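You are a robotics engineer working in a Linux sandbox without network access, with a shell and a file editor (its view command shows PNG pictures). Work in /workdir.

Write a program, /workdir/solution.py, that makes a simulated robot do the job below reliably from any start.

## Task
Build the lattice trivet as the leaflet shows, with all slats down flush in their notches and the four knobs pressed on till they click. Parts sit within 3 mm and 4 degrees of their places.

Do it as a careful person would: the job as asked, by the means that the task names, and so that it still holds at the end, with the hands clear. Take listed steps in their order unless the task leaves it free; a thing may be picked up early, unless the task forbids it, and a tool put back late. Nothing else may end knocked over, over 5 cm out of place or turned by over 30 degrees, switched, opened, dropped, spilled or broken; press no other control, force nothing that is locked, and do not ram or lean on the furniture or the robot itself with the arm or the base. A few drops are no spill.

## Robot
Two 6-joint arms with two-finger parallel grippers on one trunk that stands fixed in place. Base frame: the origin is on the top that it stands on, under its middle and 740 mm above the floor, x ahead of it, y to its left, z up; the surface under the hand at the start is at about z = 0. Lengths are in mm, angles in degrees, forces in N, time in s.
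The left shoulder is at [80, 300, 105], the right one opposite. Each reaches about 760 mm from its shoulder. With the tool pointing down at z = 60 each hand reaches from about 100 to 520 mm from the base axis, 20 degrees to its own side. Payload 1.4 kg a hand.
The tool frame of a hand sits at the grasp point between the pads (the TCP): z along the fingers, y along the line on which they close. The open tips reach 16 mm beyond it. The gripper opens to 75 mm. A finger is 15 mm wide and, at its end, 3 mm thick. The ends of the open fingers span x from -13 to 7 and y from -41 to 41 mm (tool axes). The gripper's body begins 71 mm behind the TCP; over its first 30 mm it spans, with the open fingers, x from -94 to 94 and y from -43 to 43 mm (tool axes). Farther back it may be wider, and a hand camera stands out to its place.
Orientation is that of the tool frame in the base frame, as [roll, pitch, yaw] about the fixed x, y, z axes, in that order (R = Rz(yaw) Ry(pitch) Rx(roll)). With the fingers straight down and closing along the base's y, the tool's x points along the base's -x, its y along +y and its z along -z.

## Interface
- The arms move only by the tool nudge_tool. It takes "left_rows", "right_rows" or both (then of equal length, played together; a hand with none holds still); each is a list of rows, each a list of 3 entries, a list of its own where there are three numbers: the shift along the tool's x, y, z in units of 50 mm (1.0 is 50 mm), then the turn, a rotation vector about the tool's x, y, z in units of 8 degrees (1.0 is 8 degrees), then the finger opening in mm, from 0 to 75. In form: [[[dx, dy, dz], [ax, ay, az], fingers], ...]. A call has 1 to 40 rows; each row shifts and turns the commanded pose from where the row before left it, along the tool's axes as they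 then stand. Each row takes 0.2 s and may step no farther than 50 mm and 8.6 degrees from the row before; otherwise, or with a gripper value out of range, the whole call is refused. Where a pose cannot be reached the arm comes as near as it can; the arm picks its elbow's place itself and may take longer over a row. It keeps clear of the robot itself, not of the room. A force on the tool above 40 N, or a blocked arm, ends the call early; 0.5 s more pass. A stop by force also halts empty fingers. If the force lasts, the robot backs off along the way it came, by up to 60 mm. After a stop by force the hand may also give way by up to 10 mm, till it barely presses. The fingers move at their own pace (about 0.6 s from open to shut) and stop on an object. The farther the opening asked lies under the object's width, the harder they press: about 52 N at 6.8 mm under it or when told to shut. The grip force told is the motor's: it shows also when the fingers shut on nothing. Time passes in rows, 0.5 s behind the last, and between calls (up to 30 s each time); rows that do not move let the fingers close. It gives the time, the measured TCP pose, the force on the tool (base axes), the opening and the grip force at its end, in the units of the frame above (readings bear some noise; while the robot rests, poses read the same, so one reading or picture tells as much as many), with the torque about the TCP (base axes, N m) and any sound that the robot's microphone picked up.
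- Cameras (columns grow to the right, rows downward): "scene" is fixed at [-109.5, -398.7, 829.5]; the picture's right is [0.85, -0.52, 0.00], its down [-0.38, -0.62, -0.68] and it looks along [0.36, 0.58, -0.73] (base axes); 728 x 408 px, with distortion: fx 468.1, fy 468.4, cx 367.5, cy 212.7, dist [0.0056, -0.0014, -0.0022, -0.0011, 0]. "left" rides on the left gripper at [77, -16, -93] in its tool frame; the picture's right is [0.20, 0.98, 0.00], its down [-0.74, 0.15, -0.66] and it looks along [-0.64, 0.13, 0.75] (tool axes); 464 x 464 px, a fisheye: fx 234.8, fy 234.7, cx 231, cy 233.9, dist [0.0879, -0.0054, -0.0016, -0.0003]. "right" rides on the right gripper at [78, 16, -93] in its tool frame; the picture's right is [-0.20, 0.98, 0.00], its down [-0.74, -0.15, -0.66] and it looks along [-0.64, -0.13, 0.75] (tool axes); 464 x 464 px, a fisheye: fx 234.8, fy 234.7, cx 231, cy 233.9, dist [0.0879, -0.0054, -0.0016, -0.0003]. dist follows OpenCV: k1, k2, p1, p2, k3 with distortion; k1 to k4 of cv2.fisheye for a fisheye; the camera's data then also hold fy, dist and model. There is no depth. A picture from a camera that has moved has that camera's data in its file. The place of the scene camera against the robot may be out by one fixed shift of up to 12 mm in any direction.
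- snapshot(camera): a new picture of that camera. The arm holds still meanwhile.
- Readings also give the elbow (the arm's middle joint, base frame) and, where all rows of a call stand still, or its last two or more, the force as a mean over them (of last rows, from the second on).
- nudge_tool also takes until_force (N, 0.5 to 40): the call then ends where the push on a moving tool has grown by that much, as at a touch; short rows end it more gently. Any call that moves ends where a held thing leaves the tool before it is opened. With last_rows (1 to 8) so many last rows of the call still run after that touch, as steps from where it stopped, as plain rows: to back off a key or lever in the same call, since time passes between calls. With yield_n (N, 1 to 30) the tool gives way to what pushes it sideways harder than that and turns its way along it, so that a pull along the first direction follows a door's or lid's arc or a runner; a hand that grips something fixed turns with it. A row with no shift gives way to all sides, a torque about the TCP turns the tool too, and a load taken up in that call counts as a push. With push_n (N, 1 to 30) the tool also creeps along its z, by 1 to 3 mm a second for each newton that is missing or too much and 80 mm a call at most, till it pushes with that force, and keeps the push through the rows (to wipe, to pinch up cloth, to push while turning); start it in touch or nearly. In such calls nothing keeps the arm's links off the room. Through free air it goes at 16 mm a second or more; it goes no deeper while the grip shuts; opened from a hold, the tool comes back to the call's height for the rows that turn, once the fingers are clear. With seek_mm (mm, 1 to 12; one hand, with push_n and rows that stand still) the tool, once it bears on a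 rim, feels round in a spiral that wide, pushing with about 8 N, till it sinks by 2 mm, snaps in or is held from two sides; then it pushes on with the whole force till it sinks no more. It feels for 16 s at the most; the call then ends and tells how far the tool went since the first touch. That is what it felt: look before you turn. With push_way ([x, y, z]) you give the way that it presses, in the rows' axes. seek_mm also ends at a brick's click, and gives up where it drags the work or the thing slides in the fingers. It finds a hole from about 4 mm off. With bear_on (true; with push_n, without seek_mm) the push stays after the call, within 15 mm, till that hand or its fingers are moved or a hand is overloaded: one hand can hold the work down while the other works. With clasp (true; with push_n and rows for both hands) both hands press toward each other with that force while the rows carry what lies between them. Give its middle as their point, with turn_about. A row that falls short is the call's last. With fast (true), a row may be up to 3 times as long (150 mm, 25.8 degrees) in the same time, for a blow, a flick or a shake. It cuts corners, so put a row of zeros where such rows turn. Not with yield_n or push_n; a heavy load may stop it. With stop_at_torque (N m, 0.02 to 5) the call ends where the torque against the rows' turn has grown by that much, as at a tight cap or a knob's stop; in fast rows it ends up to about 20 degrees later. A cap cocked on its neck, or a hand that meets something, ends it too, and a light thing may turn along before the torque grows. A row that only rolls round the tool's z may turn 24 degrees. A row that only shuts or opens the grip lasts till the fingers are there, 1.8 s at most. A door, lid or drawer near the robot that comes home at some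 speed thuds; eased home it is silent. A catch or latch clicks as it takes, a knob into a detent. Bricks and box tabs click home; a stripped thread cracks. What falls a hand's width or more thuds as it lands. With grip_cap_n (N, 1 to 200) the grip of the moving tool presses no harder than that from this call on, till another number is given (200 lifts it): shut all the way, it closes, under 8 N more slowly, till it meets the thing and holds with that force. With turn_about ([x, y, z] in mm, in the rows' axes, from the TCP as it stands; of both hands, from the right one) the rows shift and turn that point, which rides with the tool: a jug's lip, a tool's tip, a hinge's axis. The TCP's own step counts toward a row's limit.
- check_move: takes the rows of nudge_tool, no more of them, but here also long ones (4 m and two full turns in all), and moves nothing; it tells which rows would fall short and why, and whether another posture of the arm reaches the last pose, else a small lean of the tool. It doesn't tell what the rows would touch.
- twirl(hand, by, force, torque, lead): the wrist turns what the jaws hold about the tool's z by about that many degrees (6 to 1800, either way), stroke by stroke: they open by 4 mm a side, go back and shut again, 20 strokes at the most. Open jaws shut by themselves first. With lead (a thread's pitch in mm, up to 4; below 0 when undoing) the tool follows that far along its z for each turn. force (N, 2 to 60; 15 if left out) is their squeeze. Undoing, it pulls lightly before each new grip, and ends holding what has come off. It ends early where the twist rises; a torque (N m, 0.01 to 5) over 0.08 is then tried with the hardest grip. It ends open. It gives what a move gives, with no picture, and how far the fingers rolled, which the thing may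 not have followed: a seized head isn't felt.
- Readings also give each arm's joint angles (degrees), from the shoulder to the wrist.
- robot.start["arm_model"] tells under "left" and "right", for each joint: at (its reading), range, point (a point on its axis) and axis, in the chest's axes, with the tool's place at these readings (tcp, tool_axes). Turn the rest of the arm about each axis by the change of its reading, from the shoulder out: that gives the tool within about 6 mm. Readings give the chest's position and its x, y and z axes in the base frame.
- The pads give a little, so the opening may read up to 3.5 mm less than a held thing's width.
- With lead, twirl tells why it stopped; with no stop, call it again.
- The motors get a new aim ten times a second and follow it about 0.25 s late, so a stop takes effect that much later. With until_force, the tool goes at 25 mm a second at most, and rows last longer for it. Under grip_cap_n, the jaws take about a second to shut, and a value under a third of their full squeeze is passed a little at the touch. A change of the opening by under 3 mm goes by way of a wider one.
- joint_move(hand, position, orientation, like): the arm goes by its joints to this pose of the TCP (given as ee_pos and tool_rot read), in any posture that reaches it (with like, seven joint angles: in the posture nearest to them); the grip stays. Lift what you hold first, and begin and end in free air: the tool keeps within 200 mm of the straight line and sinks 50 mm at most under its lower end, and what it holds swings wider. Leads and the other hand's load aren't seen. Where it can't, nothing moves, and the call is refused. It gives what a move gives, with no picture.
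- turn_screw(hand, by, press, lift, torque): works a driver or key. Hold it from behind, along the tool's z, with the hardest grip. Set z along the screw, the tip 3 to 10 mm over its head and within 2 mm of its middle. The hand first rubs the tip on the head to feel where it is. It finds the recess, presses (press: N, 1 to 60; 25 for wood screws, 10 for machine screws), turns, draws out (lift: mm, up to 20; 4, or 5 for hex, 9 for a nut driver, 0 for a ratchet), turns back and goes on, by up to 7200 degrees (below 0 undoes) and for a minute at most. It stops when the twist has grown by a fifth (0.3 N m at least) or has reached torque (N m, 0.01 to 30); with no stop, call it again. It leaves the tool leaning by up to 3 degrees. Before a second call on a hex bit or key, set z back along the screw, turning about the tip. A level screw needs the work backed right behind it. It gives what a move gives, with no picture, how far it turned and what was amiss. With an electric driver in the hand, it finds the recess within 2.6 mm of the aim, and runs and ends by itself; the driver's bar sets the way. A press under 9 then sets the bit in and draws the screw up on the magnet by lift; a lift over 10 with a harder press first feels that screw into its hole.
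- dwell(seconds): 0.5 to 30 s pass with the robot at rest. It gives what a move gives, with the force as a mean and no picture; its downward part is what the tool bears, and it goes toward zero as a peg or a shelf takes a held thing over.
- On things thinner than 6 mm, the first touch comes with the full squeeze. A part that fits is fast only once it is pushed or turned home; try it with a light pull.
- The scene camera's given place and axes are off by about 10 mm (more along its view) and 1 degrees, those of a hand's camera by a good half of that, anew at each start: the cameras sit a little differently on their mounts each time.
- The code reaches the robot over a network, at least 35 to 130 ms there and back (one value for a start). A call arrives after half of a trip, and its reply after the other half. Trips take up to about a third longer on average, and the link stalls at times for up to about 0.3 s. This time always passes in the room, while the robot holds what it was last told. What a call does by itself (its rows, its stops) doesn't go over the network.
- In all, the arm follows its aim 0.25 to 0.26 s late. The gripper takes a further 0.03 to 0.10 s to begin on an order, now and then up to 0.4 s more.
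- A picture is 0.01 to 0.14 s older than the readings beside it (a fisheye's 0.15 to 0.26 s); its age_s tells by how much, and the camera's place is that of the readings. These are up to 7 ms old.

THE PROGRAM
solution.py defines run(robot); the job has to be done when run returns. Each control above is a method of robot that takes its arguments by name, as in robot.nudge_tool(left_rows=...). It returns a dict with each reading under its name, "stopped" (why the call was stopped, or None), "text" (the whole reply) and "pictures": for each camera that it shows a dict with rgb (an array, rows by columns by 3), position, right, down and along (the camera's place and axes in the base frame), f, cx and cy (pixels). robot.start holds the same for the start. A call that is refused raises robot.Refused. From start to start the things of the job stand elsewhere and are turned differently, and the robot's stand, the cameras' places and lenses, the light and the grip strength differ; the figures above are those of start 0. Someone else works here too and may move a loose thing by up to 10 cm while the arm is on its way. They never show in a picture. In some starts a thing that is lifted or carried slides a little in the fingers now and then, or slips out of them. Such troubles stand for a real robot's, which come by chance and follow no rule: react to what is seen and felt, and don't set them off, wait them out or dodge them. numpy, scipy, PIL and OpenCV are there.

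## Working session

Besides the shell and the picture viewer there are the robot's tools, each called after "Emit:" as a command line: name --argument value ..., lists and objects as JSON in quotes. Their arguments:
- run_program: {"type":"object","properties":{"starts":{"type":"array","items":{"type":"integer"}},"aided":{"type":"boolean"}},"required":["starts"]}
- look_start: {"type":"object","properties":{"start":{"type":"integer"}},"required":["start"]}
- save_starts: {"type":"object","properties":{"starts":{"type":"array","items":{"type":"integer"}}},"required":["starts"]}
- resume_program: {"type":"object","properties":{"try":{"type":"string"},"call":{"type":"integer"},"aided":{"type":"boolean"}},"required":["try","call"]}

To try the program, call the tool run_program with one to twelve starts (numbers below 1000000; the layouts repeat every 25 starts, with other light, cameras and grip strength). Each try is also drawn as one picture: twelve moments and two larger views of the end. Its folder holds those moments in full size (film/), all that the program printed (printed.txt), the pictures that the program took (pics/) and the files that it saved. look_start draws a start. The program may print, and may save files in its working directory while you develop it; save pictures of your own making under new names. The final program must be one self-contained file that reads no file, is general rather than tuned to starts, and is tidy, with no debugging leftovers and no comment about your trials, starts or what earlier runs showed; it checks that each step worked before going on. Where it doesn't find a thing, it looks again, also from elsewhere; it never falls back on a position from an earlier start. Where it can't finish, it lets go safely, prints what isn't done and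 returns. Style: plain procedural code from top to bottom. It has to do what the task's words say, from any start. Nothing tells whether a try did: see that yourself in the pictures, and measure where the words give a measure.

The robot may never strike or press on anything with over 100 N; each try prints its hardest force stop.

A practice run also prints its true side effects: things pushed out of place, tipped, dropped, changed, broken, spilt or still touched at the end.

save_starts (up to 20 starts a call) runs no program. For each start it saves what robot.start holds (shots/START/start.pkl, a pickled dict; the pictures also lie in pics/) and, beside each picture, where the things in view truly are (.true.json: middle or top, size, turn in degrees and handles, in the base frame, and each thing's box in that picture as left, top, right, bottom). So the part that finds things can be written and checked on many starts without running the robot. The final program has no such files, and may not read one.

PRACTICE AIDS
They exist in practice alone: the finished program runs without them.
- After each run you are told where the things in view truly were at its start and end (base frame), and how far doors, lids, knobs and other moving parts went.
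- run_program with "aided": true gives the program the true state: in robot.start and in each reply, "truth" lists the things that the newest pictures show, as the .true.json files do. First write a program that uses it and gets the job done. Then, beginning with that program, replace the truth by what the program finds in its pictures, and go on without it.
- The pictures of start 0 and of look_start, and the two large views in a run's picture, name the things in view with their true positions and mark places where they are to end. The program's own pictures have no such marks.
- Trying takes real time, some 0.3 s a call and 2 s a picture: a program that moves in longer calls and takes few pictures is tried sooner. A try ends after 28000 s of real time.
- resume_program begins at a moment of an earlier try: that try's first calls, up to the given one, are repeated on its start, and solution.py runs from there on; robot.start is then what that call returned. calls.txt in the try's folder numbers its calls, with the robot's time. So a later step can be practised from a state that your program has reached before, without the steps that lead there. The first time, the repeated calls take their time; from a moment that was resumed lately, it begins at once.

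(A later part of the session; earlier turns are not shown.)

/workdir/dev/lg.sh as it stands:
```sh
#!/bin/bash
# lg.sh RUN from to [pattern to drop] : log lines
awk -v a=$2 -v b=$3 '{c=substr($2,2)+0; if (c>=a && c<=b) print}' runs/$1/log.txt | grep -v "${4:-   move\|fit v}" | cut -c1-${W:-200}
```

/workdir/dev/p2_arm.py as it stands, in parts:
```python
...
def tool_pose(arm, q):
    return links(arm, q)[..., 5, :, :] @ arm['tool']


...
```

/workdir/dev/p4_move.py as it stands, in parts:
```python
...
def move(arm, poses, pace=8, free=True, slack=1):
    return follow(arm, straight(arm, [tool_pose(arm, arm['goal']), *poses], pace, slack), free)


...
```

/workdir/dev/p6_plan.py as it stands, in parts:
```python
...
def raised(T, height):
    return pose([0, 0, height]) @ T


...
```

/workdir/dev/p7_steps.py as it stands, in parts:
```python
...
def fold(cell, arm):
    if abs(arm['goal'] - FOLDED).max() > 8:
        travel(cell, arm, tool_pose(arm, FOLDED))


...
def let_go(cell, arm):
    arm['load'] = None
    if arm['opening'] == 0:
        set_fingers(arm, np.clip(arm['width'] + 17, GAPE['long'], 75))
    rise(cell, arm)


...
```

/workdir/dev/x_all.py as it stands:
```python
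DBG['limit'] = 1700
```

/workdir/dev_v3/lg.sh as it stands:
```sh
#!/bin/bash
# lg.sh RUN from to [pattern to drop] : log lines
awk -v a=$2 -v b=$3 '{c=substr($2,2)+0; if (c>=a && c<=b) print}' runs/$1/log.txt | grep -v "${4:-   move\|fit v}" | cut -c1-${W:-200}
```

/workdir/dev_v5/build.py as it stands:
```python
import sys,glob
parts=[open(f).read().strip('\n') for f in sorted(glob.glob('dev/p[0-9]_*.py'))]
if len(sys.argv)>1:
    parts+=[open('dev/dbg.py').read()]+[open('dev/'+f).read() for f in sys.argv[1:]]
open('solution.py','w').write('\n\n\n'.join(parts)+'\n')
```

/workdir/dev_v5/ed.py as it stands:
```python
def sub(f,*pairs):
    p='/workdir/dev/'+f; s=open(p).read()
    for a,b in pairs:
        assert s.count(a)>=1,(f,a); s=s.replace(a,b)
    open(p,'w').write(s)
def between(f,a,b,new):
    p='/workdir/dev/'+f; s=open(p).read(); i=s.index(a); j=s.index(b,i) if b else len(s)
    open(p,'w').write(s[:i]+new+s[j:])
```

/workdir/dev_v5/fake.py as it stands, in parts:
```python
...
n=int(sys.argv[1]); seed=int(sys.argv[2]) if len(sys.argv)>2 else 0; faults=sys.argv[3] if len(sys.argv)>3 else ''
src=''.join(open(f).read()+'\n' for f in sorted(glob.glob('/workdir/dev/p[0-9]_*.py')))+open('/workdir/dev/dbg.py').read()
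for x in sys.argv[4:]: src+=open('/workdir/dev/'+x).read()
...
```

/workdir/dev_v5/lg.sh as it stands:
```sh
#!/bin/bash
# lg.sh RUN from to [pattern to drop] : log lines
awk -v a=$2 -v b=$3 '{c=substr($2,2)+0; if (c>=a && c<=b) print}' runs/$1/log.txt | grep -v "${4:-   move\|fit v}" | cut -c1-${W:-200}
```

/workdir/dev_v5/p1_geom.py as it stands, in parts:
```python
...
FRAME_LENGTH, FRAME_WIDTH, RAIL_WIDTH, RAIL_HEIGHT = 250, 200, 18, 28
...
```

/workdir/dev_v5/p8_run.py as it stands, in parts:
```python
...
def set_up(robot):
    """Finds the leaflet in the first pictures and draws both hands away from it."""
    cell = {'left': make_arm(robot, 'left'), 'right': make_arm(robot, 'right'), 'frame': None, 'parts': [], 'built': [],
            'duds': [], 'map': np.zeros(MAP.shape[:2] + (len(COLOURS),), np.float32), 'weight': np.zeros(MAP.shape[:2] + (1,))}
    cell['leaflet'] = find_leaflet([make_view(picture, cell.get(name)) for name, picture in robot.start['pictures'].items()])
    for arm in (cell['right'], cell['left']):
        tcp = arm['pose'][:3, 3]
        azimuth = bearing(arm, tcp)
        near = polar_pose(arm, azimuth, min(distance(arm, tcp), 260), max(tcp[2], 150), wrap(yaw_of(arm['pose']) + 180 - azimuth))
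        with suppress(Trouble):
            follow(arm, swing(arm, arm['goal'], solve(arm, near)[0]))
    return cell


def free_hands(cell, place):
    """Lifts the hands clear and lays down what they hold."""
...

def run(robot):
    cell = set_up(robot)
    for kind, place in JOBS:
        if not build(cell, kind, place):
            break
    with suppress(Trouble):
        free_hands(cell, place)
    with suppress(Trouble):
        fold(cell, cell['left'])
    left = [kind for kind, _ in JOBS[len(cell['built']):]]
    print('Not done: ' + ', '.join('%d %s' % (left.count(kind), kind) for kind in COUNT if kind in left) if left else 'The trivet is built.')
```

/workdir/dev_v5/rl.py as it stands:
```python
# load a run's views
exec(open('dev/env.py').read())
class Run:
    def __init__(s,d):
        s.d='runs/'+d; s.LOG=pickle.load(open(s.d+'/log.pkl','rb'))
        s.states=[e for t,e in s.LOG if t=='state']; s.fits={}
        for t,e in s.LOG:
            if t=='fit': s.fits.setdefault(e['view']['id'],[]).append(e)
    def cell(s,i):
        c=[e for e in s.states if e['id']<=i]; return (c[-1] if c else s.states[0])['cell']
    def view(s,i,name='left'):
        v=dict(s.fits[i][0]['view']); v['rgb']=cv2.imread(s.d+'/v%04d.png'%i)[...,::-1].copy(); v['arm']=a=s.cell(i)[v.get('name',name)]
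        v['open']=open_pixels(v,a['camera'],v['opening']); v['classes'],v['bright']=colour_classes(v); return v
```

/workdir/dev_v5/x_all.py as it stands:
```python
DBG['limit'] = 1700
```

```bash
cd /workdir; cat dev/p3_see.py dev/p5_find.py
```

```text
# ---------------------------------------------------------------- shapes

def notched_bar(length, width, height, notches, floor):
    """Edges and solid boxes (low corner, high corner) of a bar along x whose notches open upwards."""
    half, lip = NOTCH_WIDTH / 2, height - CHAMFER
    outline = [(-length / 2, 0), (-length / 2, height)]
    for x in notches:
        outline += [(x - half - CHAMFER, height), (x - half, lip), (x - half, floor),
                    (x + half, floor), (x + half, lip), (x + half + CHAMFER, height)]
    outline += [(length / 2, height), (length / 2, 0)]
    edges = []
    for (x0, z0), (x1, z1) in zip(outline, outline[1:] + outline[:1]):
        edges += [[[x0, y, z0], [x1, y, z1]] for y in (-width / 2, width / 2)]
        edges += [[[x0, -width / 2, z0], [x0, width / 2, z0]]] * (z0 != lip)
    teeth = zip([-length / 2, *(notches + half)], [*(notches - half), length / 2])
    boxes = [[[a, -width / 2, 0], [b, width / 2, height]] for a, b in teeth]
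    return {'edges': np.array(edges), 'boxes': np.array(boxes + [[[-length / 2, -width / 2, 0], [length / 2, width / 2, floor]]])}


def placed(shape, T):
    """The shape at pose T, which turns it by right angles only."""
    return {'edges': apply(T, shape['edges']), 'boxes': np.sort(apply(T, shape['boxes']), axis=1)}


def joined(shapes):
    return {key: np.concatenate([shape[key] for shape in shapes]) for key in ('edges', 'boxes')}


def frame_shape():
    side = notched_bar(FRAME_LENGTH, RAIL_WIDTH, RAIL_HEIGHT, SHORT_SLOTS, SEAT_HEIGHT)
    end = notched_bar(FRAME_WIDTH - 2 * RAIL_WIDTH, RAIL_WIDTH, RAIL_HEIGHT, LONG_SLOTS, SEAT_HEIGHT)
    return joined([placed(side, level(0, y, 0)) for y in (SIDE_RAIL, -SIDE_RAIL)]
                  + [placed(end, level(x, 0, 90)) for x in (END_RAIL, -END_RAIL)])


def finger_lines(opening, side):
    """The front outer edge and the back inner edge of a finger, in the tool's axes."""
    front = np.column_stack([0 * FINGER_Z + FINGER_FRONT, side * (opening / 2 + FINGER_THICKNESS), FINGER_Z])
    return front, np.column_stack([FINGER_BACK, 0 * FINGER_Z + side * opening / 2, FINGER_Z])


def finger_shape(opening):
    lines = [line for side in (-1, 1) for line in finger_lines(opening, side)]
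    edges = [[a, b] for line in lines for a, b in zip(line[:4], line[1:5])]
    return {'edges': np.array(edges), 'boxes': np.zeros((0, 2, 3))}


FRAME = frame_shape()
SHORT_SLAT = placed(notched_bar(LENGTH['pale'], SLAT_WIDTH, SLAT_HEIGHT, LONG_SLOTS, SLAT_HEIGHT / 2),
                    pose([0, 0, SLAT_HEIGHT], [180, 0, 0]))
SHAPES = {'long': notched_bar(LENGTH['long'], SLAT_WIDTH, SLAT_HEIGHT, SHORT_SLOTS, SLAT_HEIGHT / 2),
          'pale': SHORT_SLAT, 'red': SHORT_SLAT}


def edge_points(edges, spacing):
    """Points along the edges, with the direction of the edge at each."""
    points, ways = [], []
    for a, b in edges:
        length = norm(b - a)
        count = int((length - 2) / spacing) + 1 if length > 3 else 0
        points += [a + (b - a) * (1 + (i + .5) / count * (length - 2)) / length for i in range(count)]
        ways += [(b - a) / length] * count
    return np.array(points), np.array(ways)


def hidden(points, eye, boxes):
    sight = (eye - points + 1e-9)[:, None]
    a, b = (boxes[:, 0] + .15 - points[:, None]) / sight, (boxes[:, 1] - .15 - points[:, None]) / sight
    enter, leave = np.minimum(a, b).max(2), np.maximum(a, b).min(2)
    return ((leave > enter) & (leave > 0) & (enter < 1)).any(1)


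# ---------------------------------------------------------------- pictures

# log(red / green) and log(blue / green) against those of the table, and the spread of the first
COLOURS = {'table': (0, 0, .07), 'knob': (.08, .25, .07), 'pale': (.23, -.1, .06),
           'frame': (.41, -.27, .08), 'long': (.37, .07, .08), 'red': (.82, -.02, .16)}
CHANNEL = {name: i for i, name in enumerate(COLOURS)}


def project(view, points):
    """Pixels of points given in the camera's axes."""
    k = view['dist']
    if view['model'] == 'fisheye':
        radius = norm(points[..., :2], axis=-1, keepdims=True) + 1e-9
        angle = np.minimum(np.arctan2(radius, points[..., 2:]), 1.6)
        flat = points[..., :2] / radius * angle * np.polyval([*k[3::-1], 1], angle ** 2)
    else:
        flat = points[..., :2] / np.maximum(points[..., 2:], 1)
        square = np.minimum((flat ** 2).sum(-1, keepdims=True), 2)
        tangential = np.array([k[3], k[2]])
        flat = flat * (np.polyval([k[4], k[1], k[0], 1], square) + 2 * flat @ tangential[:, None]) + square * tangential
    return flat * [view['f'], view['fy']] + [view['cx'], view['cy']]


def look_up(image, pixels):
    flat = pixels.reshape(-1, 2).astype(np.float32)
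    rows = np.resize(flat, (len(flat) // 1024 + 1, 1024, 2))
    values = cv2.remap(image, rows, None, cv2.INTER_LINEAR, borderValue=0).reshape((-1,) + image.shape[2:])
    return values[:len(flat)].reshape(pixels.shape[:-1] + image.shape[2:])


def blurred(image, sigma):
    return cv2.GaussianBlur(image.astype(np.float32), (0, 0), sigma)


def open_pixels(view, camera=None, opening=0):
    """1 where a picture shows the room, 0 at its rim and where it shows the camera's own hand."""
    mask = np.zeros(view['rgb'].shape[:2], np.uint8)
    mask[3:-3, 3:-3] = 1
    if camera is not None:
        rows, columns = np.indices(mask.shape)
        mask[np.hypot(columns - view['cx'], rows - view['cy']) > 1.1 * view['f']] = 0
        body = [[FINGER_FRONT, y * way, z] for z, way in ((-46, 1), (-250, -1)) for y in range(-90, 91, 10)]
        outlines = [np.round(project(view, apply(inv(camera), body))).astype(np.int32)]
        for side in (-1, 1):
            corners = np.vstack([*finger_lines(opening, side), [[FINGER_FRONT, side * opening / 2, TIP]]])
            outlines.append(cv2.convexHull(np.round(project(view, apply(inv(camera), corners))).astype(np.int32)))
        for outline in outlines:
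            cv2.fillPoly(mask, [outline], 0)
            cv2.polylines(mask, [outline], True, 0, 5)
    return mask.astype(np.float32)


def colour_classes(view):
    """For each pixel, how well it matches each of COLOURS, and how much brighter it is than the table.

    Glare bleaches a pale slat or a knob to the table's hue, but it stays brighter than what lies on both sides of it.
    """
    light = np.log(blurred(view['rgb'], .6) + 4)
    hue = light[..., ::2] - light[..., 1:2]
    table = (view['open'] > 0) & (hue[..., 0] < .2) & (hue[..., 1] < -.1) & (light[..., 1] > 3.5)
    if table.sum() < 200:
        return np.zeros(hue.shape[:2] + (len(COLOURS),), np.float32), light[..., 1] * 0
    table &= hue[..., 1] < np.percentile(hue[table][:, 1], 15) + .1
    hue = hue - np.median(hue[table], 0)
    misses = [(((hue - middle) / [across, .1]) ** 2).sum(-1) / 2 for *middle, across in COLOURS.values()]
    match = np.exp(-np.stack(misses, -1)) * view['open'][..., None]
    bright = light[..., 1] - np.median(light[..., 1][table])
    ridge = cv2.morphologyEx(light[..., 2], cv2.MORPH_TOPHAT, np.ones((33, 33)))
    red = view['rgb'][..., 0]
    bleached = (ridge > .1) & ((bright > .2) & ((hue[..., 0] > .08) | (red > 215)) | (red > 248))
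    classes = match / (match.sum(-1, keepdims=True) + .02)
    classes[bleached] += classes[bleached, :1] * [-1, 1, 1, 0, 0, 0]
    return classes.astype(np.float32), bright


def pixels_and_normals(view, T, points, ways):
    pixels = project(view, apply(T, points))
    along = project(view, apply(T, points + ways)) - pixels
    length = norm(along, axis=-1, keepdims=True) + 1e-9
    return pixels, along[..., ::-1] * [-1, 1] / length, length[..., 0]


def nearest_edges(image, pixels, normals, reach):
    """How far along each normal the best colour edge lies, and how strong it is."""
    offsets = np.arange(-reach - 1, reach + 1.01, .5)
    profile = look_up(image, pixels[:, None] + normals[:, None] * offsets[:, None])
    slope = norm(profile[:, 2:] - profile[:, :-2], axis=2)
    before, here, after = slope[:, :-2], slope[:, 1:-1], slope[:, 2:]
    offsets = offsets[2:-2]
    peaks = here * (here >= before) * (here >= after)
    best = np.arange(len(pixels)), np.argmax(peaks * np.exp(-(offsets / reach) ** 2), 1)
    fine = (before[best] - after[best]) / (before[best] - 2 * here[best] + after[best] - 1e-9)
    return offsets[best[1]] + np.clip(fine, -2, 2) / 4, peaks[best]


def crowded(pixels, normals):
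    """Which points of an outline have another edge running so close by that the picture can't tell the two apart."""
    away, near = KDTree(pixels).query(pixels, 8)
    across, alike = (abs((vectors * normals[:, None]).sum(-1)) for vectors in (pixels[near] - pixels[:, None], normals[near]))
    return ((away < 7) & (across > np.maximum(.5, away / 4)) & (across < 4) & (alike > .9)).any(1)


def fit_outline(view, outline, T, spread, reaches=(4, 3, 2, 1.5, 1.5)):
    """Draws an outline onto the picture's edges, starting at pose T in the camera's axes.

    outline(eye) gives the points that are in sight and their directions. spread tells how far the pose may be off
    along and about its own axes. Returns the pose and how many points, and which share of them, lie on an edge.
    """
    image, change = blurred(view['rgb'], .6), np.zeros(6)
    for reach in reaches:
        now = T @ pose(change[:3], change[3:])
        points, ways = outline(inv(now)[:3, 3])
        pixels, normals, length = pixels_and_normals(view, now, points, ways)
        usable = (look_up(view['open'], pixels) > .99) & (length > .2)
        if usable.sum() < 8:
            return now, 0, 0
        points, pixels, normals = points[usable], pixels[usable], normals[usable]
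        offsets, strength = nearest_edges(image, pixels, normals, reach)
        weights = np.clip((strength - 4) / 16, 0, 1) * np.where(crowded(pixels, normals), .02, 1)
        probes = change + np.eye(6) * .01
        moved = project(view, apply(T @ pose(probes[:, :3], probes[:, 3:]), points))
        J, step = ((moved - pixels) * normals).sum(-1).T / .01, np.zeros(6)
        prior = np.diag(1 / np.square(spread))
        for _ in range(6):
            trust = weights / (1 + ((J @ step - offsets) / (reach / 4)) ** 2)
            step = np.linalg.solve((J.T * trust) @ J + prior, (J.T * trust) @ offsets - prior @ change)
        change = change + step
    hits = (abs(J @ step - offsets) < .7) & (strength > 5.6)
    return T @ pose(change[:3], change[3:]), hits.sum(), hits.mean()


def outline_of(shape, cover=None, spacing=2):
    """The outline of a shape for fit_outline; cover is a further shape that hides parts of it."""
    points, ways = edge_points(shape['edges'], spacing)
    boxes = joined([shape, cover])['boxes'] if cover else shape['boxes']

    @cache
    def in_sight(*eye):
        seen = ~hidden(points, np.array(eye), boxes)
        return points[seen], ways[seen]
    return lambda eye: in_sight(*np.round(eye / 2) * 2)


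def knob_outline(eye):
    """The outline of a knob for fit_outline: that of an ellipsoid whose foot is cut off."""
    sight = (eye - KNOB_MIDDLE) / KNOB_AXES
    ahead, sine = sight / norm(sight), min(1 / norm(sight), .9)
    across = np.cross(ahead, [0, 1, 0]) / norm(np.cross(ahead, [0, 1, 0]))
    angles = np.linspace(0, 2 * np.pi, 72, endpoint=False)[:, None]
    spokes = np.cos(angles) * across + np.sin(angles) * np.cross(ahead, across)
    points = KNOB_MIDDLE + KNOB_AXES * (spokes * np.sqrt(1 - sine ** 2) + ahead * sine)
    ways, there = np.cross(ahead, spokes) * KNOB_AXES, points[:, 2] > .5
    return points[there], ways[there] / norm(ways[there], axis=1, keepdims=True)


def part_outline(kind, cover=None):
    return knob_outline if kind == 'knob' else outline_of(SHAPES[kind], cover)


def best_on_edges(view, outline, poses):
    """The one of these poses at which an outline lies best on the picture's edges."""
    points, ways = outline(inv(poses).mean(0)[:3, 3])
    shown = np.flatnonzero(look_up(view['open'], project(view, apply(poses.mean(0), points))) > .99)
    some = np.random.default_rng(0).permutation(shown)[:160]
    pixels, normals, _ = pixels_and_normals(view, poses, points[some], ways[some])
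    image = blurred(np.log(view['rgb'] + 8.), 1)
    steps = norm(look_up(image, pixels + 1.5 * normals) - look_up(image, pixels - 1.5 * normals), axis=-1)
    return poses[np.argmax((np.sqrt(steps) * look_up(view['open'], pixels)).sum(1))]


def locate(view, outline, T, changes, spread):
    """fit_outline from T, or from one of these changes to it if that does clearly better."""
    other = best_on_edges(view, outline, T @ pose(changes[:, :3], changes[:, 3:]))
    first, second = fit_outline(view, outline, T, spread), fit_outline(view, outline, other, spread)
    return second if second[1] > 1.04 * first[1] else first


def search(score, spread, rounds=15, count=300):
    """The six numbers that score best, found by drawing ever closer around the best of each round."""
    random = np.random.default_rng(0)
    mean, cover = np.zeros(6), np.diag(np.square(spread, dtype=float))
    for done in range(rounds):
        draws = random.multivariate_normal(mean, cover, count)
        best = draws[np.argsort(-score(draws, done / rounds))[:count // 10]]
        cover = .7 * (best - mean).T @ (best - mean) / len(best) + .3 * cover
        mean = best.mean(0)
    return mean


def camera_on_hand(arm, views):
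    """Where the hand's camera truly sits, from the open fingers, which stay put while the room goes by."""
    view = dict(views[0], rgb=np.mean([view['rgb'] for view in views], 0))
    view['open'] = open_pixels(view)
    outline = outline_of(finger_shape(75), spacing=1)
    shifts = grid(np.arange(-20, 21, 1.3), np.arange(-13, 14, 1.3), np.arange(-22, 21, 2))
    T = best_on_edges(view, outline_of(finger_shape(75), spacing=4), inv(arm['given camera']) @ pose(shifts))
    T, _, share = fit_outline(view, outline, T, [5, 5, 5, .6, .6, .6], (3, 2, 2, 1.5, 1.5))
    return inv(T), share
# ---------------------------------------------------------------- finding things

CELL, WORK_RADIUS = 2.5, 540
MAP = np.stack(np.meshgrid(np.arange(-100, 830, CELL), np.arange(-400, 800, CELL), 0, indexing='ij'), -1)[:, :, 0]
SHEET = pose(turn=[0, LEAFLET_LEAN, 0])
MAST_FOOT = np.array([[-50, -50, 0], [50, 50, 70]])
KNOB_BOX = np.array([[-11, -11, 0], [11, 11, KNOB_HEIGHT]])
LEAFLET_BOX = np.array([[0, -LEAFLET_WIDTH / 2, 0], [120, LEAFLET_WIDTH / 2, LEAFLET_HEIGHT]])


def make_view(picture, arm=None):
    view = dict(picture, pose=given_camera(picture), arm=arm)
    if arm:
        view['opening'], view['read q'] = arm['width'], arm['read q']
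    develop(view)
    return view


def develop(view):
    """Works out what depends on the calibration."""
    arm = view['arm']
    view['open'] = open_pixels(view, arm['camera'], view['opening']) if arm else open_pixels(view)
    view['classes'], view['bright'] = colour_classes(view)
    if arm:
        view['pose'] = camera_pose(view, arm['errors'])


def camera_pose(view, errors):
    arm = view['arm']
    return tool_pose(arm, view['read q'] + joint_errors(arm, view['read q'], errors)) @ arm['camera']


def pixels_of(view, points):
    return project(view, apply(inv(view['pose']), points))


def find_leaflet(views):
    """The pose of the middle of the leaflet's lower edge, x pointing behind it: white inside its rim, not outside."""
    def rim(inset):
        half, top = LEAFLET_WIDTH / 2 - inset, LEAFLET_HEIGHT - inset
        return np.vstack([grid([0], np.linspace(-half, half, 9), [inset, top]),
                          grid([0], [-half, half], np.linspace(inset, top, 6)[1:-1])])

    def score(places, margin):
        points = apply(SHEET, np.vstack([rim(margin), rim(-margin)]))
        sunk = points[:, 2] < 0
        points[sunk] = points[sunk] * [0, 1, 0] - [margin, 0, 0]
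        points = apply(pose(places * [1, 1, 0], places * [0, 0, 1]), points)
        total = 0
        for view, white in zip(views, whites):
            inner, outer = np.split(look_up(blurred(white, margin / 8), pixels_of(view, points)), 2, 1)
            total = total + (inner - outer).sum(1)
        return total

    whites = [view['classes'][..., CHANNEL['knob']] * np.clip(view['bright'] * 4 + 1.2, 0, 1) for view in views]
    places = grid(np.arange(200, 760, 24), np.arange(-400, 700, 30), np.arange(-84, 85, 7))
    places = places[np.argsort(-score(places, 22))[:12]]
    places = (places[:, None] + grid(*[np.arange(-12, 13, 6)] * 2, np.arange(-4, 5, 2))).reshape(-1, 3)
    places = places[np.argmax(score(places, 10))] + grid(*[np.arange(-8, 9, 2)] * 2, np.arange(-3, 3.1, .75))
    return level(*places[np.argmax(score(places, 6))])


def add_to_map(cell, view, fresh=True):
    """Lays a view onto the map, which holds the colour classes as seen from above.

    A thing stands where its colour shows both low and high over the table. Steep views count most, and a fresh one
    outweighs the older ones.
    """
    eye = view['pose'][:3, 3]
    weight = np.clip((eye[2] - SLAT_HEIGHT / 2) / norm(eye - MAP, axis=-1), 0, 1) ** 4
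    seen = weight > 2e-3
    points, to_sheet = MAP[seen], inv(cell['leaflet'] @ SHEET)
    pixels = pixels_of(view, points + [[[0, 0, 6]], [[0, 0, 14]]])
    screens = [MAST_FOOT] + [BASE_PLATE + cell[name]['point'][0] * [1, 1, 0] for name in ('left', 'right')]
    screens += [KNOB_BOX + (cell['frame'] @ place)[:3, 3] for kind, place in cell['built'] if kind == 'knob']
    clear = look_up(view['open'], pixels).min(0) > .99
    clear[clear] = ~(hidden(points[clear], eye, np.array(screens) + [[-6], [6]]) | hidden(
        apply(to_sheet, points[clear]), (to_sheet @ view['pose'])[:3, 3], LEAFLET_BOX[None] + [[-6], [6]]))
    seen[seen], pixels = clear, pixels[:, clear]
    both = look_up(view['classes'], pixels)
    both[..., CHANNEL['knob']] *= np.clip(look_up(view['bright'], pixels) * 2 + 2.4, 0, 1)
    classes = both.min(0)
    classes[:, CHANNEL['table']] = both[..., CHANNEL['table']].max(0)
    new, old = weight[seen][:, None], cell['weight'][seen]
    if fresh:
        old = np.minimum(old, np.maximum(.03, .4 - 2 * new))
    cell['map'][seen] = (old * cell['map'][seen] + new * classes) / (old + new)
    cell['weight'][seen] = old + new


def redraw_map(cell, views, keep):
    """Lays views onto the map; what it showed before keeps no more than this weight."""
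    cell['weight'] = np.minimum(cell['weight'], keep)
    for view in views:
        add_to_map(cell, view, False)


def footprint(T, half_length, half_width):
    """The cells of the map inside a rectangle."""
    local = apply(inv(level(*T[:2, 3], yaw_of(T))), MAP)
    return (abs(local[..., 0]) < half_length) & (abs(local[..., 1]) < half_width)


def paint(cell, kind, T, there):
    """Notes on the map that a part has been put at pose T, or taken from there."""
    half = LENGTH[kind] / 2
    cell['map'][footprint(T, half + 6, 17 if kind == 'knob' else 14)] = np.eye(len(COLOURS))[CHANNEL['table']]
    if there:
        cells = footprint(T, half, half if kind == 'knob' else SLAT_WIDTH / 2)
        cell['map'][cells], cell['weight'][cells] = np.eye(len(COLOURS))[CHANNEL[kind]], .4


def best_matches(plane, template, size, yaws):
    """For each cell of a map, the best match of template(along, across) and its yaw."""
    offsets = np.arange(-(size // CELL), size // CELL + 1) * CELL
    x, y = np.meshgrid(offsets, offsets, indexing='ij')
    best, best_yaw = np.full(plane.shape, -1.), np.zeros(plane.shape)
    for yaw in yaws:
        c, s = np.cos(np.radians(yaw)), np.sin(np.radians(yaw))
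        kernel = template(abs(c * x + s * y), abs(c * y - s * x))
        match = cv2.filter2D(plane, -1, kernel / kernel.clip(0).sum(), borderType=cv2.BORDER_REPLICATE)
        best_yaw[match > best] = yaw
        best = np.maximum(best, match)
    return best, best_yaw


def find_frame(cell):
    """Notes where the map shows the frame; of its two like ends, the one that was its front stays so."""
    def rails(along, across):
        outward = np.maximum(along - END_RAIL, across - SIDE_RAIL)
        return 1.5 * (abs(outward) < 10) - .5 * (abs(outward) < 28)

    before = 0 if cell['frame'] is None else yaw_of(cell['frame'])
    match, yaws = best_matches(cell['map'][..., CHANNEL['frame']], rails, 190, before + np.arange(-88, 90, 4))
    best = np.unravel_index(np.argmax(match), match.shape)
    cell['frame'] = level(*MAP[best][:2], yaws[best])


def table_top(cell):
    """The cells of the map that lie well within the table's edges."""
    _, labels, stats, _ = cv2.connectedComponentsWithStats((cell['map'][..., CHANNEL['table']] > .7).astype(np.uint8))
    bare = (labels > 0) & (stats[labels, cv2.CC_STAT_AREA] > 1500)
    top = np.zeros(bare.shape, np.uint8)
    if bare.any():
        cv2.fillConvexPoly(top, cv2.convexHull(cv2.findNonZero(bare.astype(np.uint8))), 1)
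    return cv2.erode(top, np.ones((13, 13))) > 0


def overlap(kind, A, B):
    """Whether two poses are too close together to be those of two parts."""
    a, b = apply(np.array([A, B]), grid(np.linspace(-.5, .5, 20) * LENGTH[kind], [0], [0]))[..., :2]
    return np.mean(norm(a[:, None] - b, axis=2).min(1) < 14) >= .25


def find_parts(cell, kind):
    """The loose parts of a kind that the map shows, the plainest first. One that was listed before may show faintly."""
    half = LENGTH[kind] / 2

    def slat(along, across):
        return 1.5 * (along < half) * (across < 6) - .5 * (along < half + 15) * (across < 16)

    def knob(along, across):
        return 1.15 * (np.hypot(along, across) < 9) - .15 * (np.hypot(along, across) < 30)

    plane = cell['map'][..., CHANNEL[kind]] - .3 * cell['map'][..., CHANNEL['table']]
    if kind == 'long':
        plane = plane + .5 * cell['map'][..., CHANNEL['frame']]
    plane[footprint(cell['frame'], FRAME_LENGTH / 2 + 3, FRAME_WIDTH / 2 + 3) | ~table_top(cell)] = -.3
    left, top, width, height = cv2.boundingRect((blurred(plane, 1) > .25).astype(np.uint8))
    window = np.s_[max(top - 8, 0):top + height + 8, max(left - 8, 0):left + width + 8]
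    match, yaws = np.zeros((2,) + plane.shape)
    search_for = (knob, 30, [0]) if kind == 'knob' else (slat, half + 20, np.arange(0, 180, 2.5))
    match[window], yaws[window] = best_matches(plane[window], *search_for)
    match[blurred(cell['map'][..., CHANNEL['table']], 35 / CELL) < .2] = 0
    match[(norm(MAP - cell['frame'][:3, 3], axis=-1) > WORK_RADIUS) | (MAP[..., 0] < 10)] = 0
    for part in cell['parts']:
        near = footprint(part['pose'], 20, 8) & (part['kind'] == kind)
        match[near] = np.maximum(match[near], .35 + match[near] / 4)
    for dud in cell['duds']:
        match[footprint(dud, 25, 15)] = 0
    parts = []
    while match.max() > .4 and len(parts) < COUNT[kind] + 2:
        best = np.unravel_index(np.argmax(match), match.shape)
        T = level(*MAP[best][:2], yaws[best])
        if not any(overlap(kind, T, part['pose']) for part in parts):
            parts.append({'kind': kind, 'pose': T, 'match': match[best]})
        match[footprint(T, half * .6 + 14, 16)] = 0
    return parts


def list_parts(cell):
    """Notes the loose parts that are left, of each kind no more than there can be."""
    left = {kind: count - sum(built == kind for built, _ in cell['built']) for kind, count in COUNT.items()}
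    cell['parts'] = [part for kind in left if left[kind] for part in find_parts(cell, kind)[:left[kind]]]


def fit_colour(view, kind, T, spread, pivot):
    """Moves a pose in the camera's axes, along and about the pivot's axes, until the thing covers its colour."""
    eye = inv(T)[:3, 3]
    if kind == 'knob':
        rim = knob_outline(eye)[0] - KNOB_MIDDLE
        inside, outside = KNOB_MIDDLE + np.vstack([rim * .92, rim * .6]), KNOB_MIDDLE + np.vstack([rim * 1.08, rim * 1.3])
    else:
        boxes = (FRAME if kind == 'frame' else SHAPES[kind])['boxes']
        far, top = boxes[:, 1].max(0), boxes[:, 1, 2].max() - .5
        step = (4, 4) if kind == 'frame' else (2, 1.5)
        points = grid(*[np.arange(-far[i] - 14.3, far[i] + 15, step[i]) for i in (0, 1)], [top])
        covered = hidden(eye + (points - eye) * eye[2] / (eye[2] - top), eye, boxes)
        inside = points[((points[:, None] > boxes[:, 0]) & (points[:, None] < boxes[:, 1])).all(2).any(1)]
        outside = points[~covered & ((abs(points[:, :2]) > far[:2] - RAIL_WIDTH - 15).any(1))]
    points, weights = apply(inv(pivot) @ T, np.vstack([inside, outside])), np.r_[[1] * len(inside), [-.5] * len(outside)]
    colour = 2 * view['classes'][..., CHANNEL[kind]] - view['open']
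    planes = [blurred(colour, sigma) for sigma in (4, 2.5, 1.2)]
    some = np.random.default_rng(0).permutation(len(points))[:400]

    def score(draws, progress):
        moved = apply(pivot @ pose(draws[:, :3], draws[:, 3:]), points[some])
        return look_up(planes[int(progress * 3)], project(view, moved)) @ weights[some]
    change = search(score, spread, count=35 * np.count_nonzero(spread))
    return pivot @ pose(change[:3], change[3:]) @ inv(pivot) @ T


def fit_ends(view, kind, T):
    """Shifts a slat's pose in the camera's axes along the slat, until it ends where the bare table begins."""
    half, eye, middle = LENGTH[kind] / 2, inv(T)[:3, 3], SLAT_HEIGHT / 2
    x, shifts = np.arange(-2 * half - 20, 2 * half + 20), np.arange(-half, half + 1)
    pixels = project(view, apply(T, grid(x, [-3, 0, 3], [middle]))).reshape(-1, 3, 2)
    classes, shown = look_up(view['classes'], pixels), look_up(view['open'], pixels).min(1)
    own, bare = classes[..., CHANNEL[kind]].max(1), classes[..., CHANNEL['table']].min(1)
    corners = grid([-half, half], [0, SLAT_HEIGHT])
    ends = eye[0] + (shifts[:, None] + corners[:, 0] - eye[0]) * (eye[2] - middle) / (eye[2] - corners[:, 1])
    covered = (x > ends.min(1, keepdims=True)) & (x < ends.max(1, keepdims=True))
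    score = covered @ (shown * (.4 + .6 * own - 4 * bare)) - .2 * abs(shifts)
    return T @ pose([shifts[np.argmax(score)], 0, 0])


def colour_share(view, kind, T):
    """Which share of a thing's top shows its colour, and which share of that top is in the picture."""
    if kind == 'knob':
        points = (knob_outline(inv(T)[:3, 3])[0] + KNOB_MIDDLE) / 2
    else:
        boxes = (FRAME if kind == 'frame' else SHAPES[kind])['boxes']
        tops = boxes[boxes[:, 1, 2] == boxes[:, 1, 2].max()]
        points = np.vstack([low + (high - low) * grid(np.linspace(.15, .85, max(3, int(high[0] - low[0]) // 6)), [.3, .7], [1])
                            for low, high in tops])
    pixels = project(view, apply(T, points))
    seen = look_up(view['open'], pixels)
    return look_up(view['classes'][..., CHANNEL[kind]], pixels).sum() / (seen.sum() + 1e-6), seen.mean()


def measure(view, kind, T, doubt):
    """The pose of a loose part in a picture, or None if it isn't near T, which may be off by about doubt.

    Seen from above, a knob merges with its shadow, so that its size tells nothing: then it keeps the height of T.
    """
    T = inv(view['pose']) @ T
    if kind == 'knob':
        eye = inv(T)[:3, 3] - KNOB_MIDDLE
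        spread = [10, 10, 4] if eye[2] < .68 * norm(eye) else [3, 3, .01]
        T = fit_colour(view, kind, T, [doubt, doubt, 0, 0, 0, 0], T)
        T, hits, share = fit_outline(view, knob_outline, T, spread + [.001] * 3)
    else:
        T = fit_ends(view, kind, fit_colour(view, kind, T, [0, doubt * .7, 0, 0, 0, doubt / 3], T))
        T, hits, share = locate(view, part_outline(kind), T, grid(np.arange(-14, 15), [-1, 0, 1], [-3, 0, 3], [0], [0], [0]),
                                [3, 3, 2, .5, .5, 1])
    colour, seen = colour_share(view, kind, T)
    good = hits > 12 and share > .35 and colour > .4 and seen > .15
    return view['pose'] @ T if good else None


def trivet_shape(cell):
    return joined([FRAME] + [placed(SHAPES[kind], place) for kind, place in cell['built'] if kind != 'knob'])


def calibrate(cell, arm, views, doubt):
    """Fits the arm's joint errors to views of the resting frame, whose place is known within doubt, and gives that place."""
    seen, outline = [], outline_of(trivet_shape(cell), spacing=3)
    for view in views:
        T = inv(view['pose']) @ cell['frame']
        if look_up(view['open'], project(view, apply(T, FRAME['edges'][:, 0]))).mean() > .4:
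            T = fit_colour(view, 'frame', T, [8, 8, 8, 3, 3, 3], np.eye(4))
            T, hits, share = fit_outline(view, outline, T, [9, 9, 9, 3, 3, 3])
            if share > .45 and hits > 200:
                seen.append((view, T))
    if len(seen) < (2 if doubt > 10 and not arm['known'] else 1):
        raise Lost('the %s camera does not show the frame' % arm['name'])
    spread = np.array([1, 2, 2, 2, 2, 2, 1.5, 1.5, 1.5]) / (4 if arm['known'] else 1)

    def misses(x):
        place = cell['frame'] @ level(*x[9:])
        gaps = [gap(camera_pose(view, x[:9]), place @ inv(T)) * [1, 1, 1, 3, 3, 3] for view, T in seen]
        return np.concatenate([*gaps, (x[:9] - arm['errors']) / spread, x[9:] / doubt])
    best = least_squares(misses, np.r_[arm['errors'], 0, 0, 0], loss='soft_l1', f_scale=2)
    angles = motor_angles(arm, arm['goal'])
    arm['errors'] = best.x[:9]
    arm['goal'] = angles + joint_errors(arm, angles)
    for view in views:
        view['pose'] = camera_pose(view, arm['errors'])
    return cell['frame'] @ level(*best.x[9:])
```

```bash
cd /workdir; grep -H "STOP" runs/01[5-8]_start*/log.txt | cut -c1-150 | head -40; cat dev/tk.py; cat dev/t45.py | head -30
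```

```text
runs/015_start1/log.txt: 801 c424    STOP stopped in row 16 (left hand): the force on the tool passed its limit at 50 N (the readings are from after t
runs/015_start1/log.txt: 812 c431    STOP stopped in row 8 (left hand): the force on the tool passed its limit at 40 N (the readings are from after th
runs/015_start1/log.txt: 824 c439    STOP stopped in row 16 (left hand): the force on the tool passed its limit at 48 N (the readings are from after t
runs/015_start1/log.txt: 837 c447    STOP stopped in row 16 (left hand): the force on the tool passed its limit at 49 N (the readings are from after t
runs/015_start13/log.txt: 274 c134    STOP stopped in row 3 (left hand): it sank and bears again, or is held from two sides; the commanded pose is now
runs/015_start2/log.txt: 786 c430    STOP stopped in row 3 (left hand): it sank and bears again, or is held from two sides; the commanded pose is now 
runs/015_start21/log.txt: 334 c163    STOP stopped in row 8 (left hand): the held thing left the tool; the commanded pose is now the measured one
runs/015_start3/log.txt: 163 c82    STOP stopped in row 6 (left hand): the force on the tool passed its limit at 40 N (the readings are from after the
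runs/016_start19/log.txt: 345 c173    STOP stopped in row 10 (left hand): the held thing left the tool; the commanded pose is now the measured one
runs/016_start19/log.txt: 639 c333    STOP stopped in row 10 (left hand): the held thing left the tool; the commanded pose is now the measured one
runs/018_start32/log.txt:  83 c39    STOP stopped in row 12 (left hand): the held thing left the tool; the commanded pose is now the measured one
# tk.py RUN [name] : truth of the knobs over time (only changes)
import pickle,sys
L=pickle.load(open('runs/%s/log.pkl'%sys.argv[1],'rb')); nm=sys.argv[2] if len(sys.argv)>2 else 'knob'; seen=set()
for t,e in L:
    if t=='truth':
        out=[]
        for x in e['things']:
            if nm in x['name']:
                k=(tuple(x['centre']),x['tilt'],tuple(x['size']))
                if k not in seen: seen.add(k); out.append('%s t%s y%s %s'%([int(v) for v in x['centre']],x['tilt'],int(x['yaw']),[int(v) for v in x['size']]))
        if out: print(e['id'],' | '.join(out))
exec(open('dev/rl.py').read())
import os
for d in sorted(glob.glob('runs/01[567]_start*')):
    LOG=pickle.load(open(d+'/log.pkl','rb')); prev=None; out=[]
    for t,e in LOG:
        if t=='state':
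            for n in('left','right'):
                l=e['cell'][n].get('load')
                if l: break
            if l and prev and prev[0]['kind']==l['kind']:
                m=gap(inv(prev[0]['pose'])@l['pose']); drop=-m[2]+np.radians(abs(m[4]))*LENGTH[l['kind']]/2*(l['kind']!='knob')
                if drop>5 or abs(m[0])>5: out.append('c%d %s dx%.0f dz%.0f tilt%.0f drop%.0f w%.1f>%.1f'%(e['id'],l['kind'],m[0],m[2],m[4],drop,prev[1],e['cell'][n]['width']))
            prev=(l,e['cell'][n]['width']) if l else None
    print(os.path.basename(d),' | '.join(out)[:330])
```

```bash
cd /workdir; python3 dev/tk.py 018_start32 long | head -20; W=200 dev/lg.sh 018_start32 30 80 "fit v\|colour\|   move" | tail -n 45; echo; python3 dev/tk.py 016_start19 short | awk '$1>165' | head -12;  python3 dev/tk.py 016_start19 knob | awk '$1>320' | head
```

```text
7 [72, 507, 10] t0 y-84 [250, 12, 20] | [196, 507, 10] t0 y-108 [250, 12, 20] | [278, 522, 10] t0 y-90 [250, 12, 20] | [324, 517, 10] t0 y-88 [250, 12, 20]
42 [193, 504, 10] t0 y-109 [250, 12, 20]
54 [187, 216, 74] t2 y100 [250, 12, 20]
56 [187, 219, 42] t1 y100 [250, 12, 20]
58 [188, 218, 42] t1 y100 [250, 12, 20]
61 [189, 218, 18] t0 y100 [250, 12, 20]
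71 [311, 615, 10] t0 y-87 [250, 12, 20]
85 [220, 224, 77] t7 y100 [250, 12, 20]
87 [223, 223, 43] t0 y99 [250, 12, 20]
89 [223, 223, 44] t0 y100 [250, 12, 20]
91 [226, 223, 43] t0 y100 [250, 12, 20]
95 [225, 223, 44] t0 y100 [250, 12, 20]
97 [224, 225, 44] t0 y100 [250, 12, 20]
100 [223, 225, 20] t1 y100 [250, 12, 20]
102 [224, 223, 21] t1 y100 [250, 12, 20]
107 [224, 223, 18] t0 y100 [250, 12, 20]
119 [253, 227, 75] t1 y100 [250, 12, 20]
121 [259, 229, 43] t1 y100 [250, 12, 20]
123 [257, 229, 38] t0 y100 [250, 12, 20]
125 [253, 230, 45] t1 y100 [250, 12, 20]
  52 c31    parts l(202,510,70)0.76 l(285,520,90)0.73 l(72,530,95)0.69 l(330,512,92)0.66 p(278,-2,0)0.69 p(265,-38,0)0.66 p(270,-78,175)0.60 r(280,50,2)0.96 r(230,-172,35)0.70 k(372,445,0)1.22 k(372,5
  52 c31 KNOWN left [ 1.51  2.36 -3.1   1.1   0.43  0.64  0.29 -1.29  1.03] cam [ 2.56 -2.55  5.77 -0.03 -0.08 -0.54] frame (242,219,-81) leaflet (410,332,0) cpu 13.2
  52 c31 PLAN long left (202,510,70) x-19/l0 cost 4 True cpu 0.0
  70 c34    parts l(202,512,70)0.80 l(288,522,90)0.65 l(332,515,92)0.55 l(72,530,95)0.47 p(278,-2,0)0.69 p(265,-38,0)0.66 p(270,-78,175)0.60 r(280,50,2)0.96 r(230,-172,35)0.70 k(370,388,0)1.17 k(372,4
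  70 c34 PLAN long left (202,510,70) x-19/l0 cost -5 True cpu 0.0
  80 c38    KEYS {'right_mean force': '[-0.07, 0.31, -0.48]', 'left_mean force': '[-1.55, -2.13, -0.16]'}
  83 c39    KEYS {'stopped in row 12 (left hand)': 'the held thing left the tool; the commanded pose is now the measured one'}
  83 c39    STOP stopped in row 12 (left hand): the held thing left the tool; the commanded pose is now the measured one
  83 c39    TEXT ['stopped in row 12 (left hand): the held thing left the tool; the commanded pose is now the measured one']
  84 c40 follow TROUBLE the move was cut short: stopped in row 12 (left hand): the held thing left the tool; the commanded pose is now the measured one
  84 c40 pick_up TROUBLE the move was cut short: stopped in row 12 (left hand): the held thing left the tool; the commanded pose is now the measured one
  84 c40 take TROUBLE the move was cut short: stopped in row 12 (left hand): the held thing left the tool; the commanded pose is now the measured one
  84 c40 long part: the move was cut short: stopped in row 12 (left hand): the held thing left the tool; the commanded pose is now the measured one
  85 c42    parts l(198,505,70)0.69 l(288,520,90)0.63 l(332,515,92)0.54 l(72,525,95)0.46 p(278,-2,0)0.69 p(265,-38,0)0.66 p(270,-78,175)0.60 r(280,50,2)0.96 r(230,-172,35)0.70 k(372,450,0)1.22 k(370,3
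  85 c42 PLAN long left (288,520,90) x-19/l0 cost 8 True cpu 0.0
  90 c45    parts l(332,515,90)0.69 l(288,520,88)0.68 l(198,505,70)0.46 l(72,525,95)0.44 p(278,-2,0)0.69 p(265,-38,0)0.66 p(270,-78,175)0.60 r(280,50,2)0.96 r(230,-172,35)0.70 k(372,448,0)1.32 k(375,5
  90 c45 PLAN long left (286,521,89) x-19/l0 cost -4 True cpu 0.0
 102 c50 TAKEN long 11.3 [ 1.62 -0.   -0.1  -0.   -0.01  0.  ]
 111 c54   MISS [ 1.61 -1.32 55.98  1.04 -1.2  -0.03] frame (240,219,-82) load [-20.79  -0.23  21.04   0.13   0.26   0.18]
 114 c56   MISS [-1.68 -1.29 23.91 -0.14  0.32  0.33] frame (240,218,-82) load [-20.75  -0.25  21.01   0.16   0.24   0.2 ]
 118 c58   MISS [-0.46 -0.16 23.87 -0.31  0.08  0.  ] frame (241,219,-82) load [-20.86  -0.28  21.24   0.19   0.25   0.25]
 122 c59   HEIGHT [ 0.37  0.19 12.4 ]
 124 c61   MISS [-0.14  0.28 -0.3  -0.16 -0.   -0.04] frame (241,218,-82) load [-20.86  -0.28  21.24   0.19   0.25   0.25]
 132 c66 PLACED long [-0.14  0.1  -0.64  0.18 -0.06  0.05]
 132 c66 BUILT long
 132 c66 PLAN long left (332,515,90) x-19/l0 cost 7 True cpu 0.0
 140 c69    parts l(332,515,90)0.73 l(72,525,95)0.43 l(202,508,72)0.43 p(278,-2,0)0.69 p(265,-38,0)0.66 p(270,-78,175)0.60 r(280,50,2)0.96 r(230,-172,35)0.70 k(372,448,0)1.29 k(370,392,0)1.24 k(380,57
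 140 c69 PLAN long left (332,514,91) x-19/l0 cost -4 True cpu 0.0
 144 c71 take TROUBLE the long part has gone
 144 c71 long part: the long part has gone
 147 c73    parts l(325,520,92)0.43 l(72,525,95)0.43 l(202,508,72)0.42 p(278,-2,0)0.69 p(265,-38,0)0.66 p(270,-78,175)0.60 r(280,50,2)0.96 r(230,-172,35)0.70 k(372,448,0)1.29 k(370,390,0)1.27 k(380,57
 147 c73 PLAN long left (72,525,95) x-19/l0 cost 16 True cpu 0.0
 153 c76    parts l(72,530,95)0.65 l(200,510,70)0.57 l(322,538,90)0.44 p(278,-2,0)0.69 p(265,-38,0)0.66 p(270,-78,175)0.60 r(280,50,2)0.96 r(230,-172,35)0.70 k(372,448,0)1.29 k(370,390,0)1.27 k(380,57
 153 c76 PLAN long left (74,515,94) x-19/l0 cost -5 True cpu 0.0

176 [322, 35, 10] t180 y-4 [200, 12, 20]
207 [266, 173, 59] t0 y-5 [200, 12, 20]
209 [270, 175, 39] t1 y-5 [200, 12, 20]
211 [268, 174, 38] t1 y-5 [200, 12, 20]
213 [272, 174, 41] t1 y-5 [200, 12, 20]
216 [271, 173, 18] t0 y-5 [200, 12, 20]
255 [315, -39, 60] t180 y9 [200, 12, 20]
271 [275, 247, 63] t179 y-5 [200, 12, 20]
273 [275, 250, 40] t180 y-5 [200, 12, 20]
275 [277, 250, 41] t180 y-5 [200, 12, 20]
278 [277, 249, 28] t179 y-5 [200, 12, 20]
284 [277, 249, 28] t180 y-5 [200, 12, 20]
```

View /workdir/runs/016_start19/film.png

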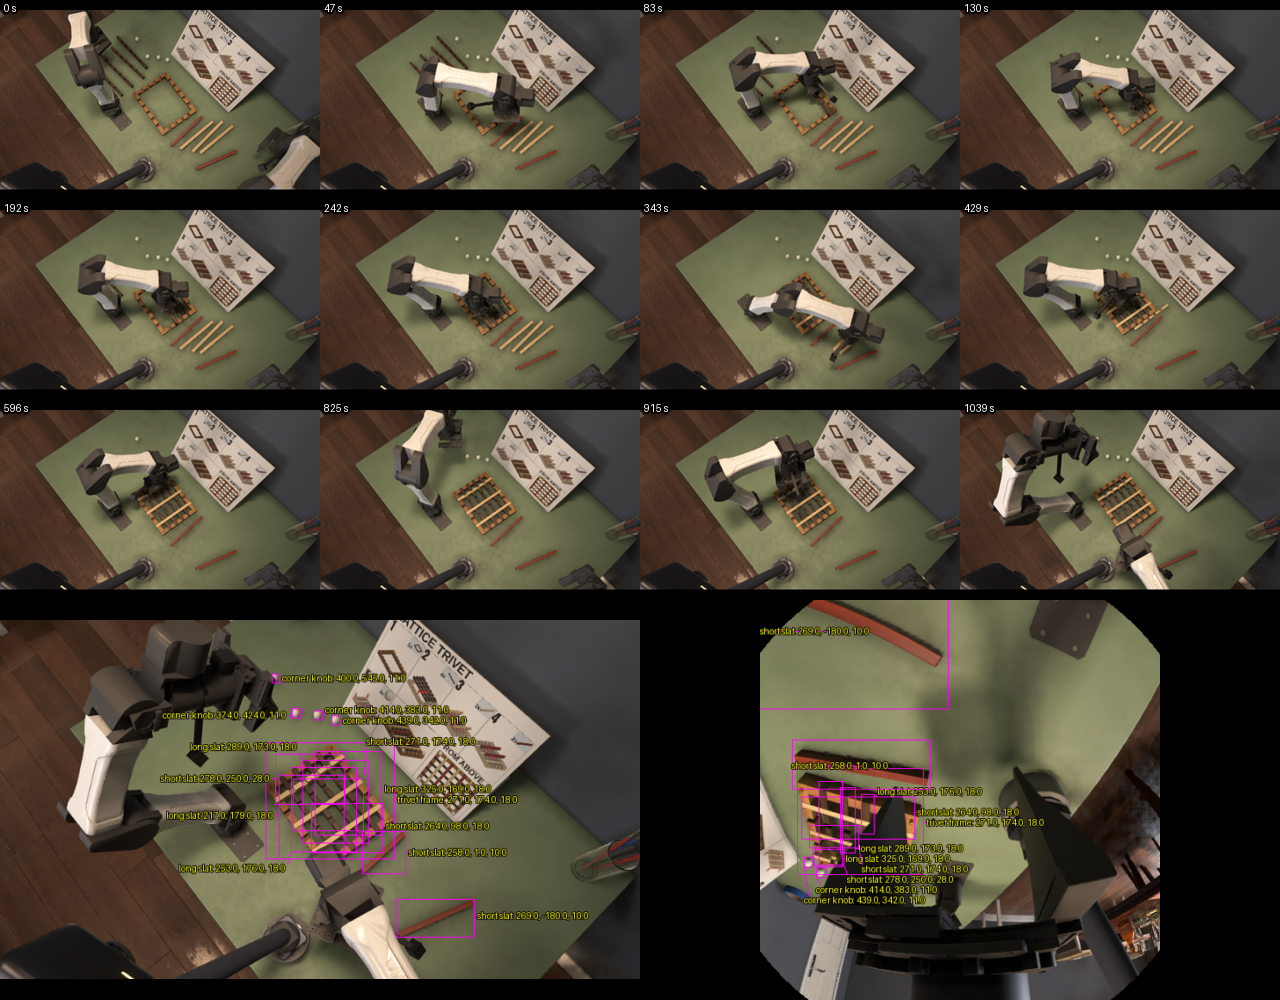

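```bash
cd /workdir; export OMP_NUM_THREADS=1 OPENBLAS_NUM_THREADS=1; cat > /tmp/e2.py <<'E'
import sys; sys.path.insert(0,'/workdir/dev')
from ed import *
sub('p8_run.py',
('''def run(robot):
''','''def withdraw(cell, arm):
    """Folds an arm away. What it still holds is set down right where it is."""
    if arm['load']:
        T = tool_pose(arm, arm['goal'])
        part = T @ arm['load']['pose']
        over_frame = (abs((inv(cell['frame']) @ part)[:2, 3]) < [FRAME_LENGTH / 2, FRAME_WIDTH / 2]).all()
        with suppress(Trouble):
            move(arm, [raised(T, RAIL_HEIGHT * over_frame - part[2, 3])], 5, False, 30)
        let_go(cell, arm)
    fold(cell, arm)


def run(robot):
'''),
("""    with suppress(Trouble):
        free_hands(cell, place)
    with suppress(Trouble):
        fold(cell, cell['left'])
""","""    with suppress(Trouble, robot.Refused):
        free_hands(cell, place)
    for arm in (cell['left'], cell['right']):
        with suppress(Trouble, robot.Refused):
            withdraw(cell, arm)
"""))
E
python3 /tmp/e2.py; (timeout 570 python3 dev/fake.py 7 1 > /tmp/o1.txt 2>&1 & timeout 570 python3 dev/fake.py 5 2 > /tmp/o2.txt 2>&1; wait); tail -n 6 /tmp/o1.txt /tmp/o2.txt | cut -c1-250; python3 dev/build.py x_all.py
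```

```text
==> /tmp/o1.txt <==
layout 7  done 13/13 clock 592 pics 96 cpu 113 | 

==> /tmp/o2.txt <==
layout 5  done 13/13 clock 728 pics 124 cpu 146 |  291 c174 pale part: the pale slat does not go into its notches;
```

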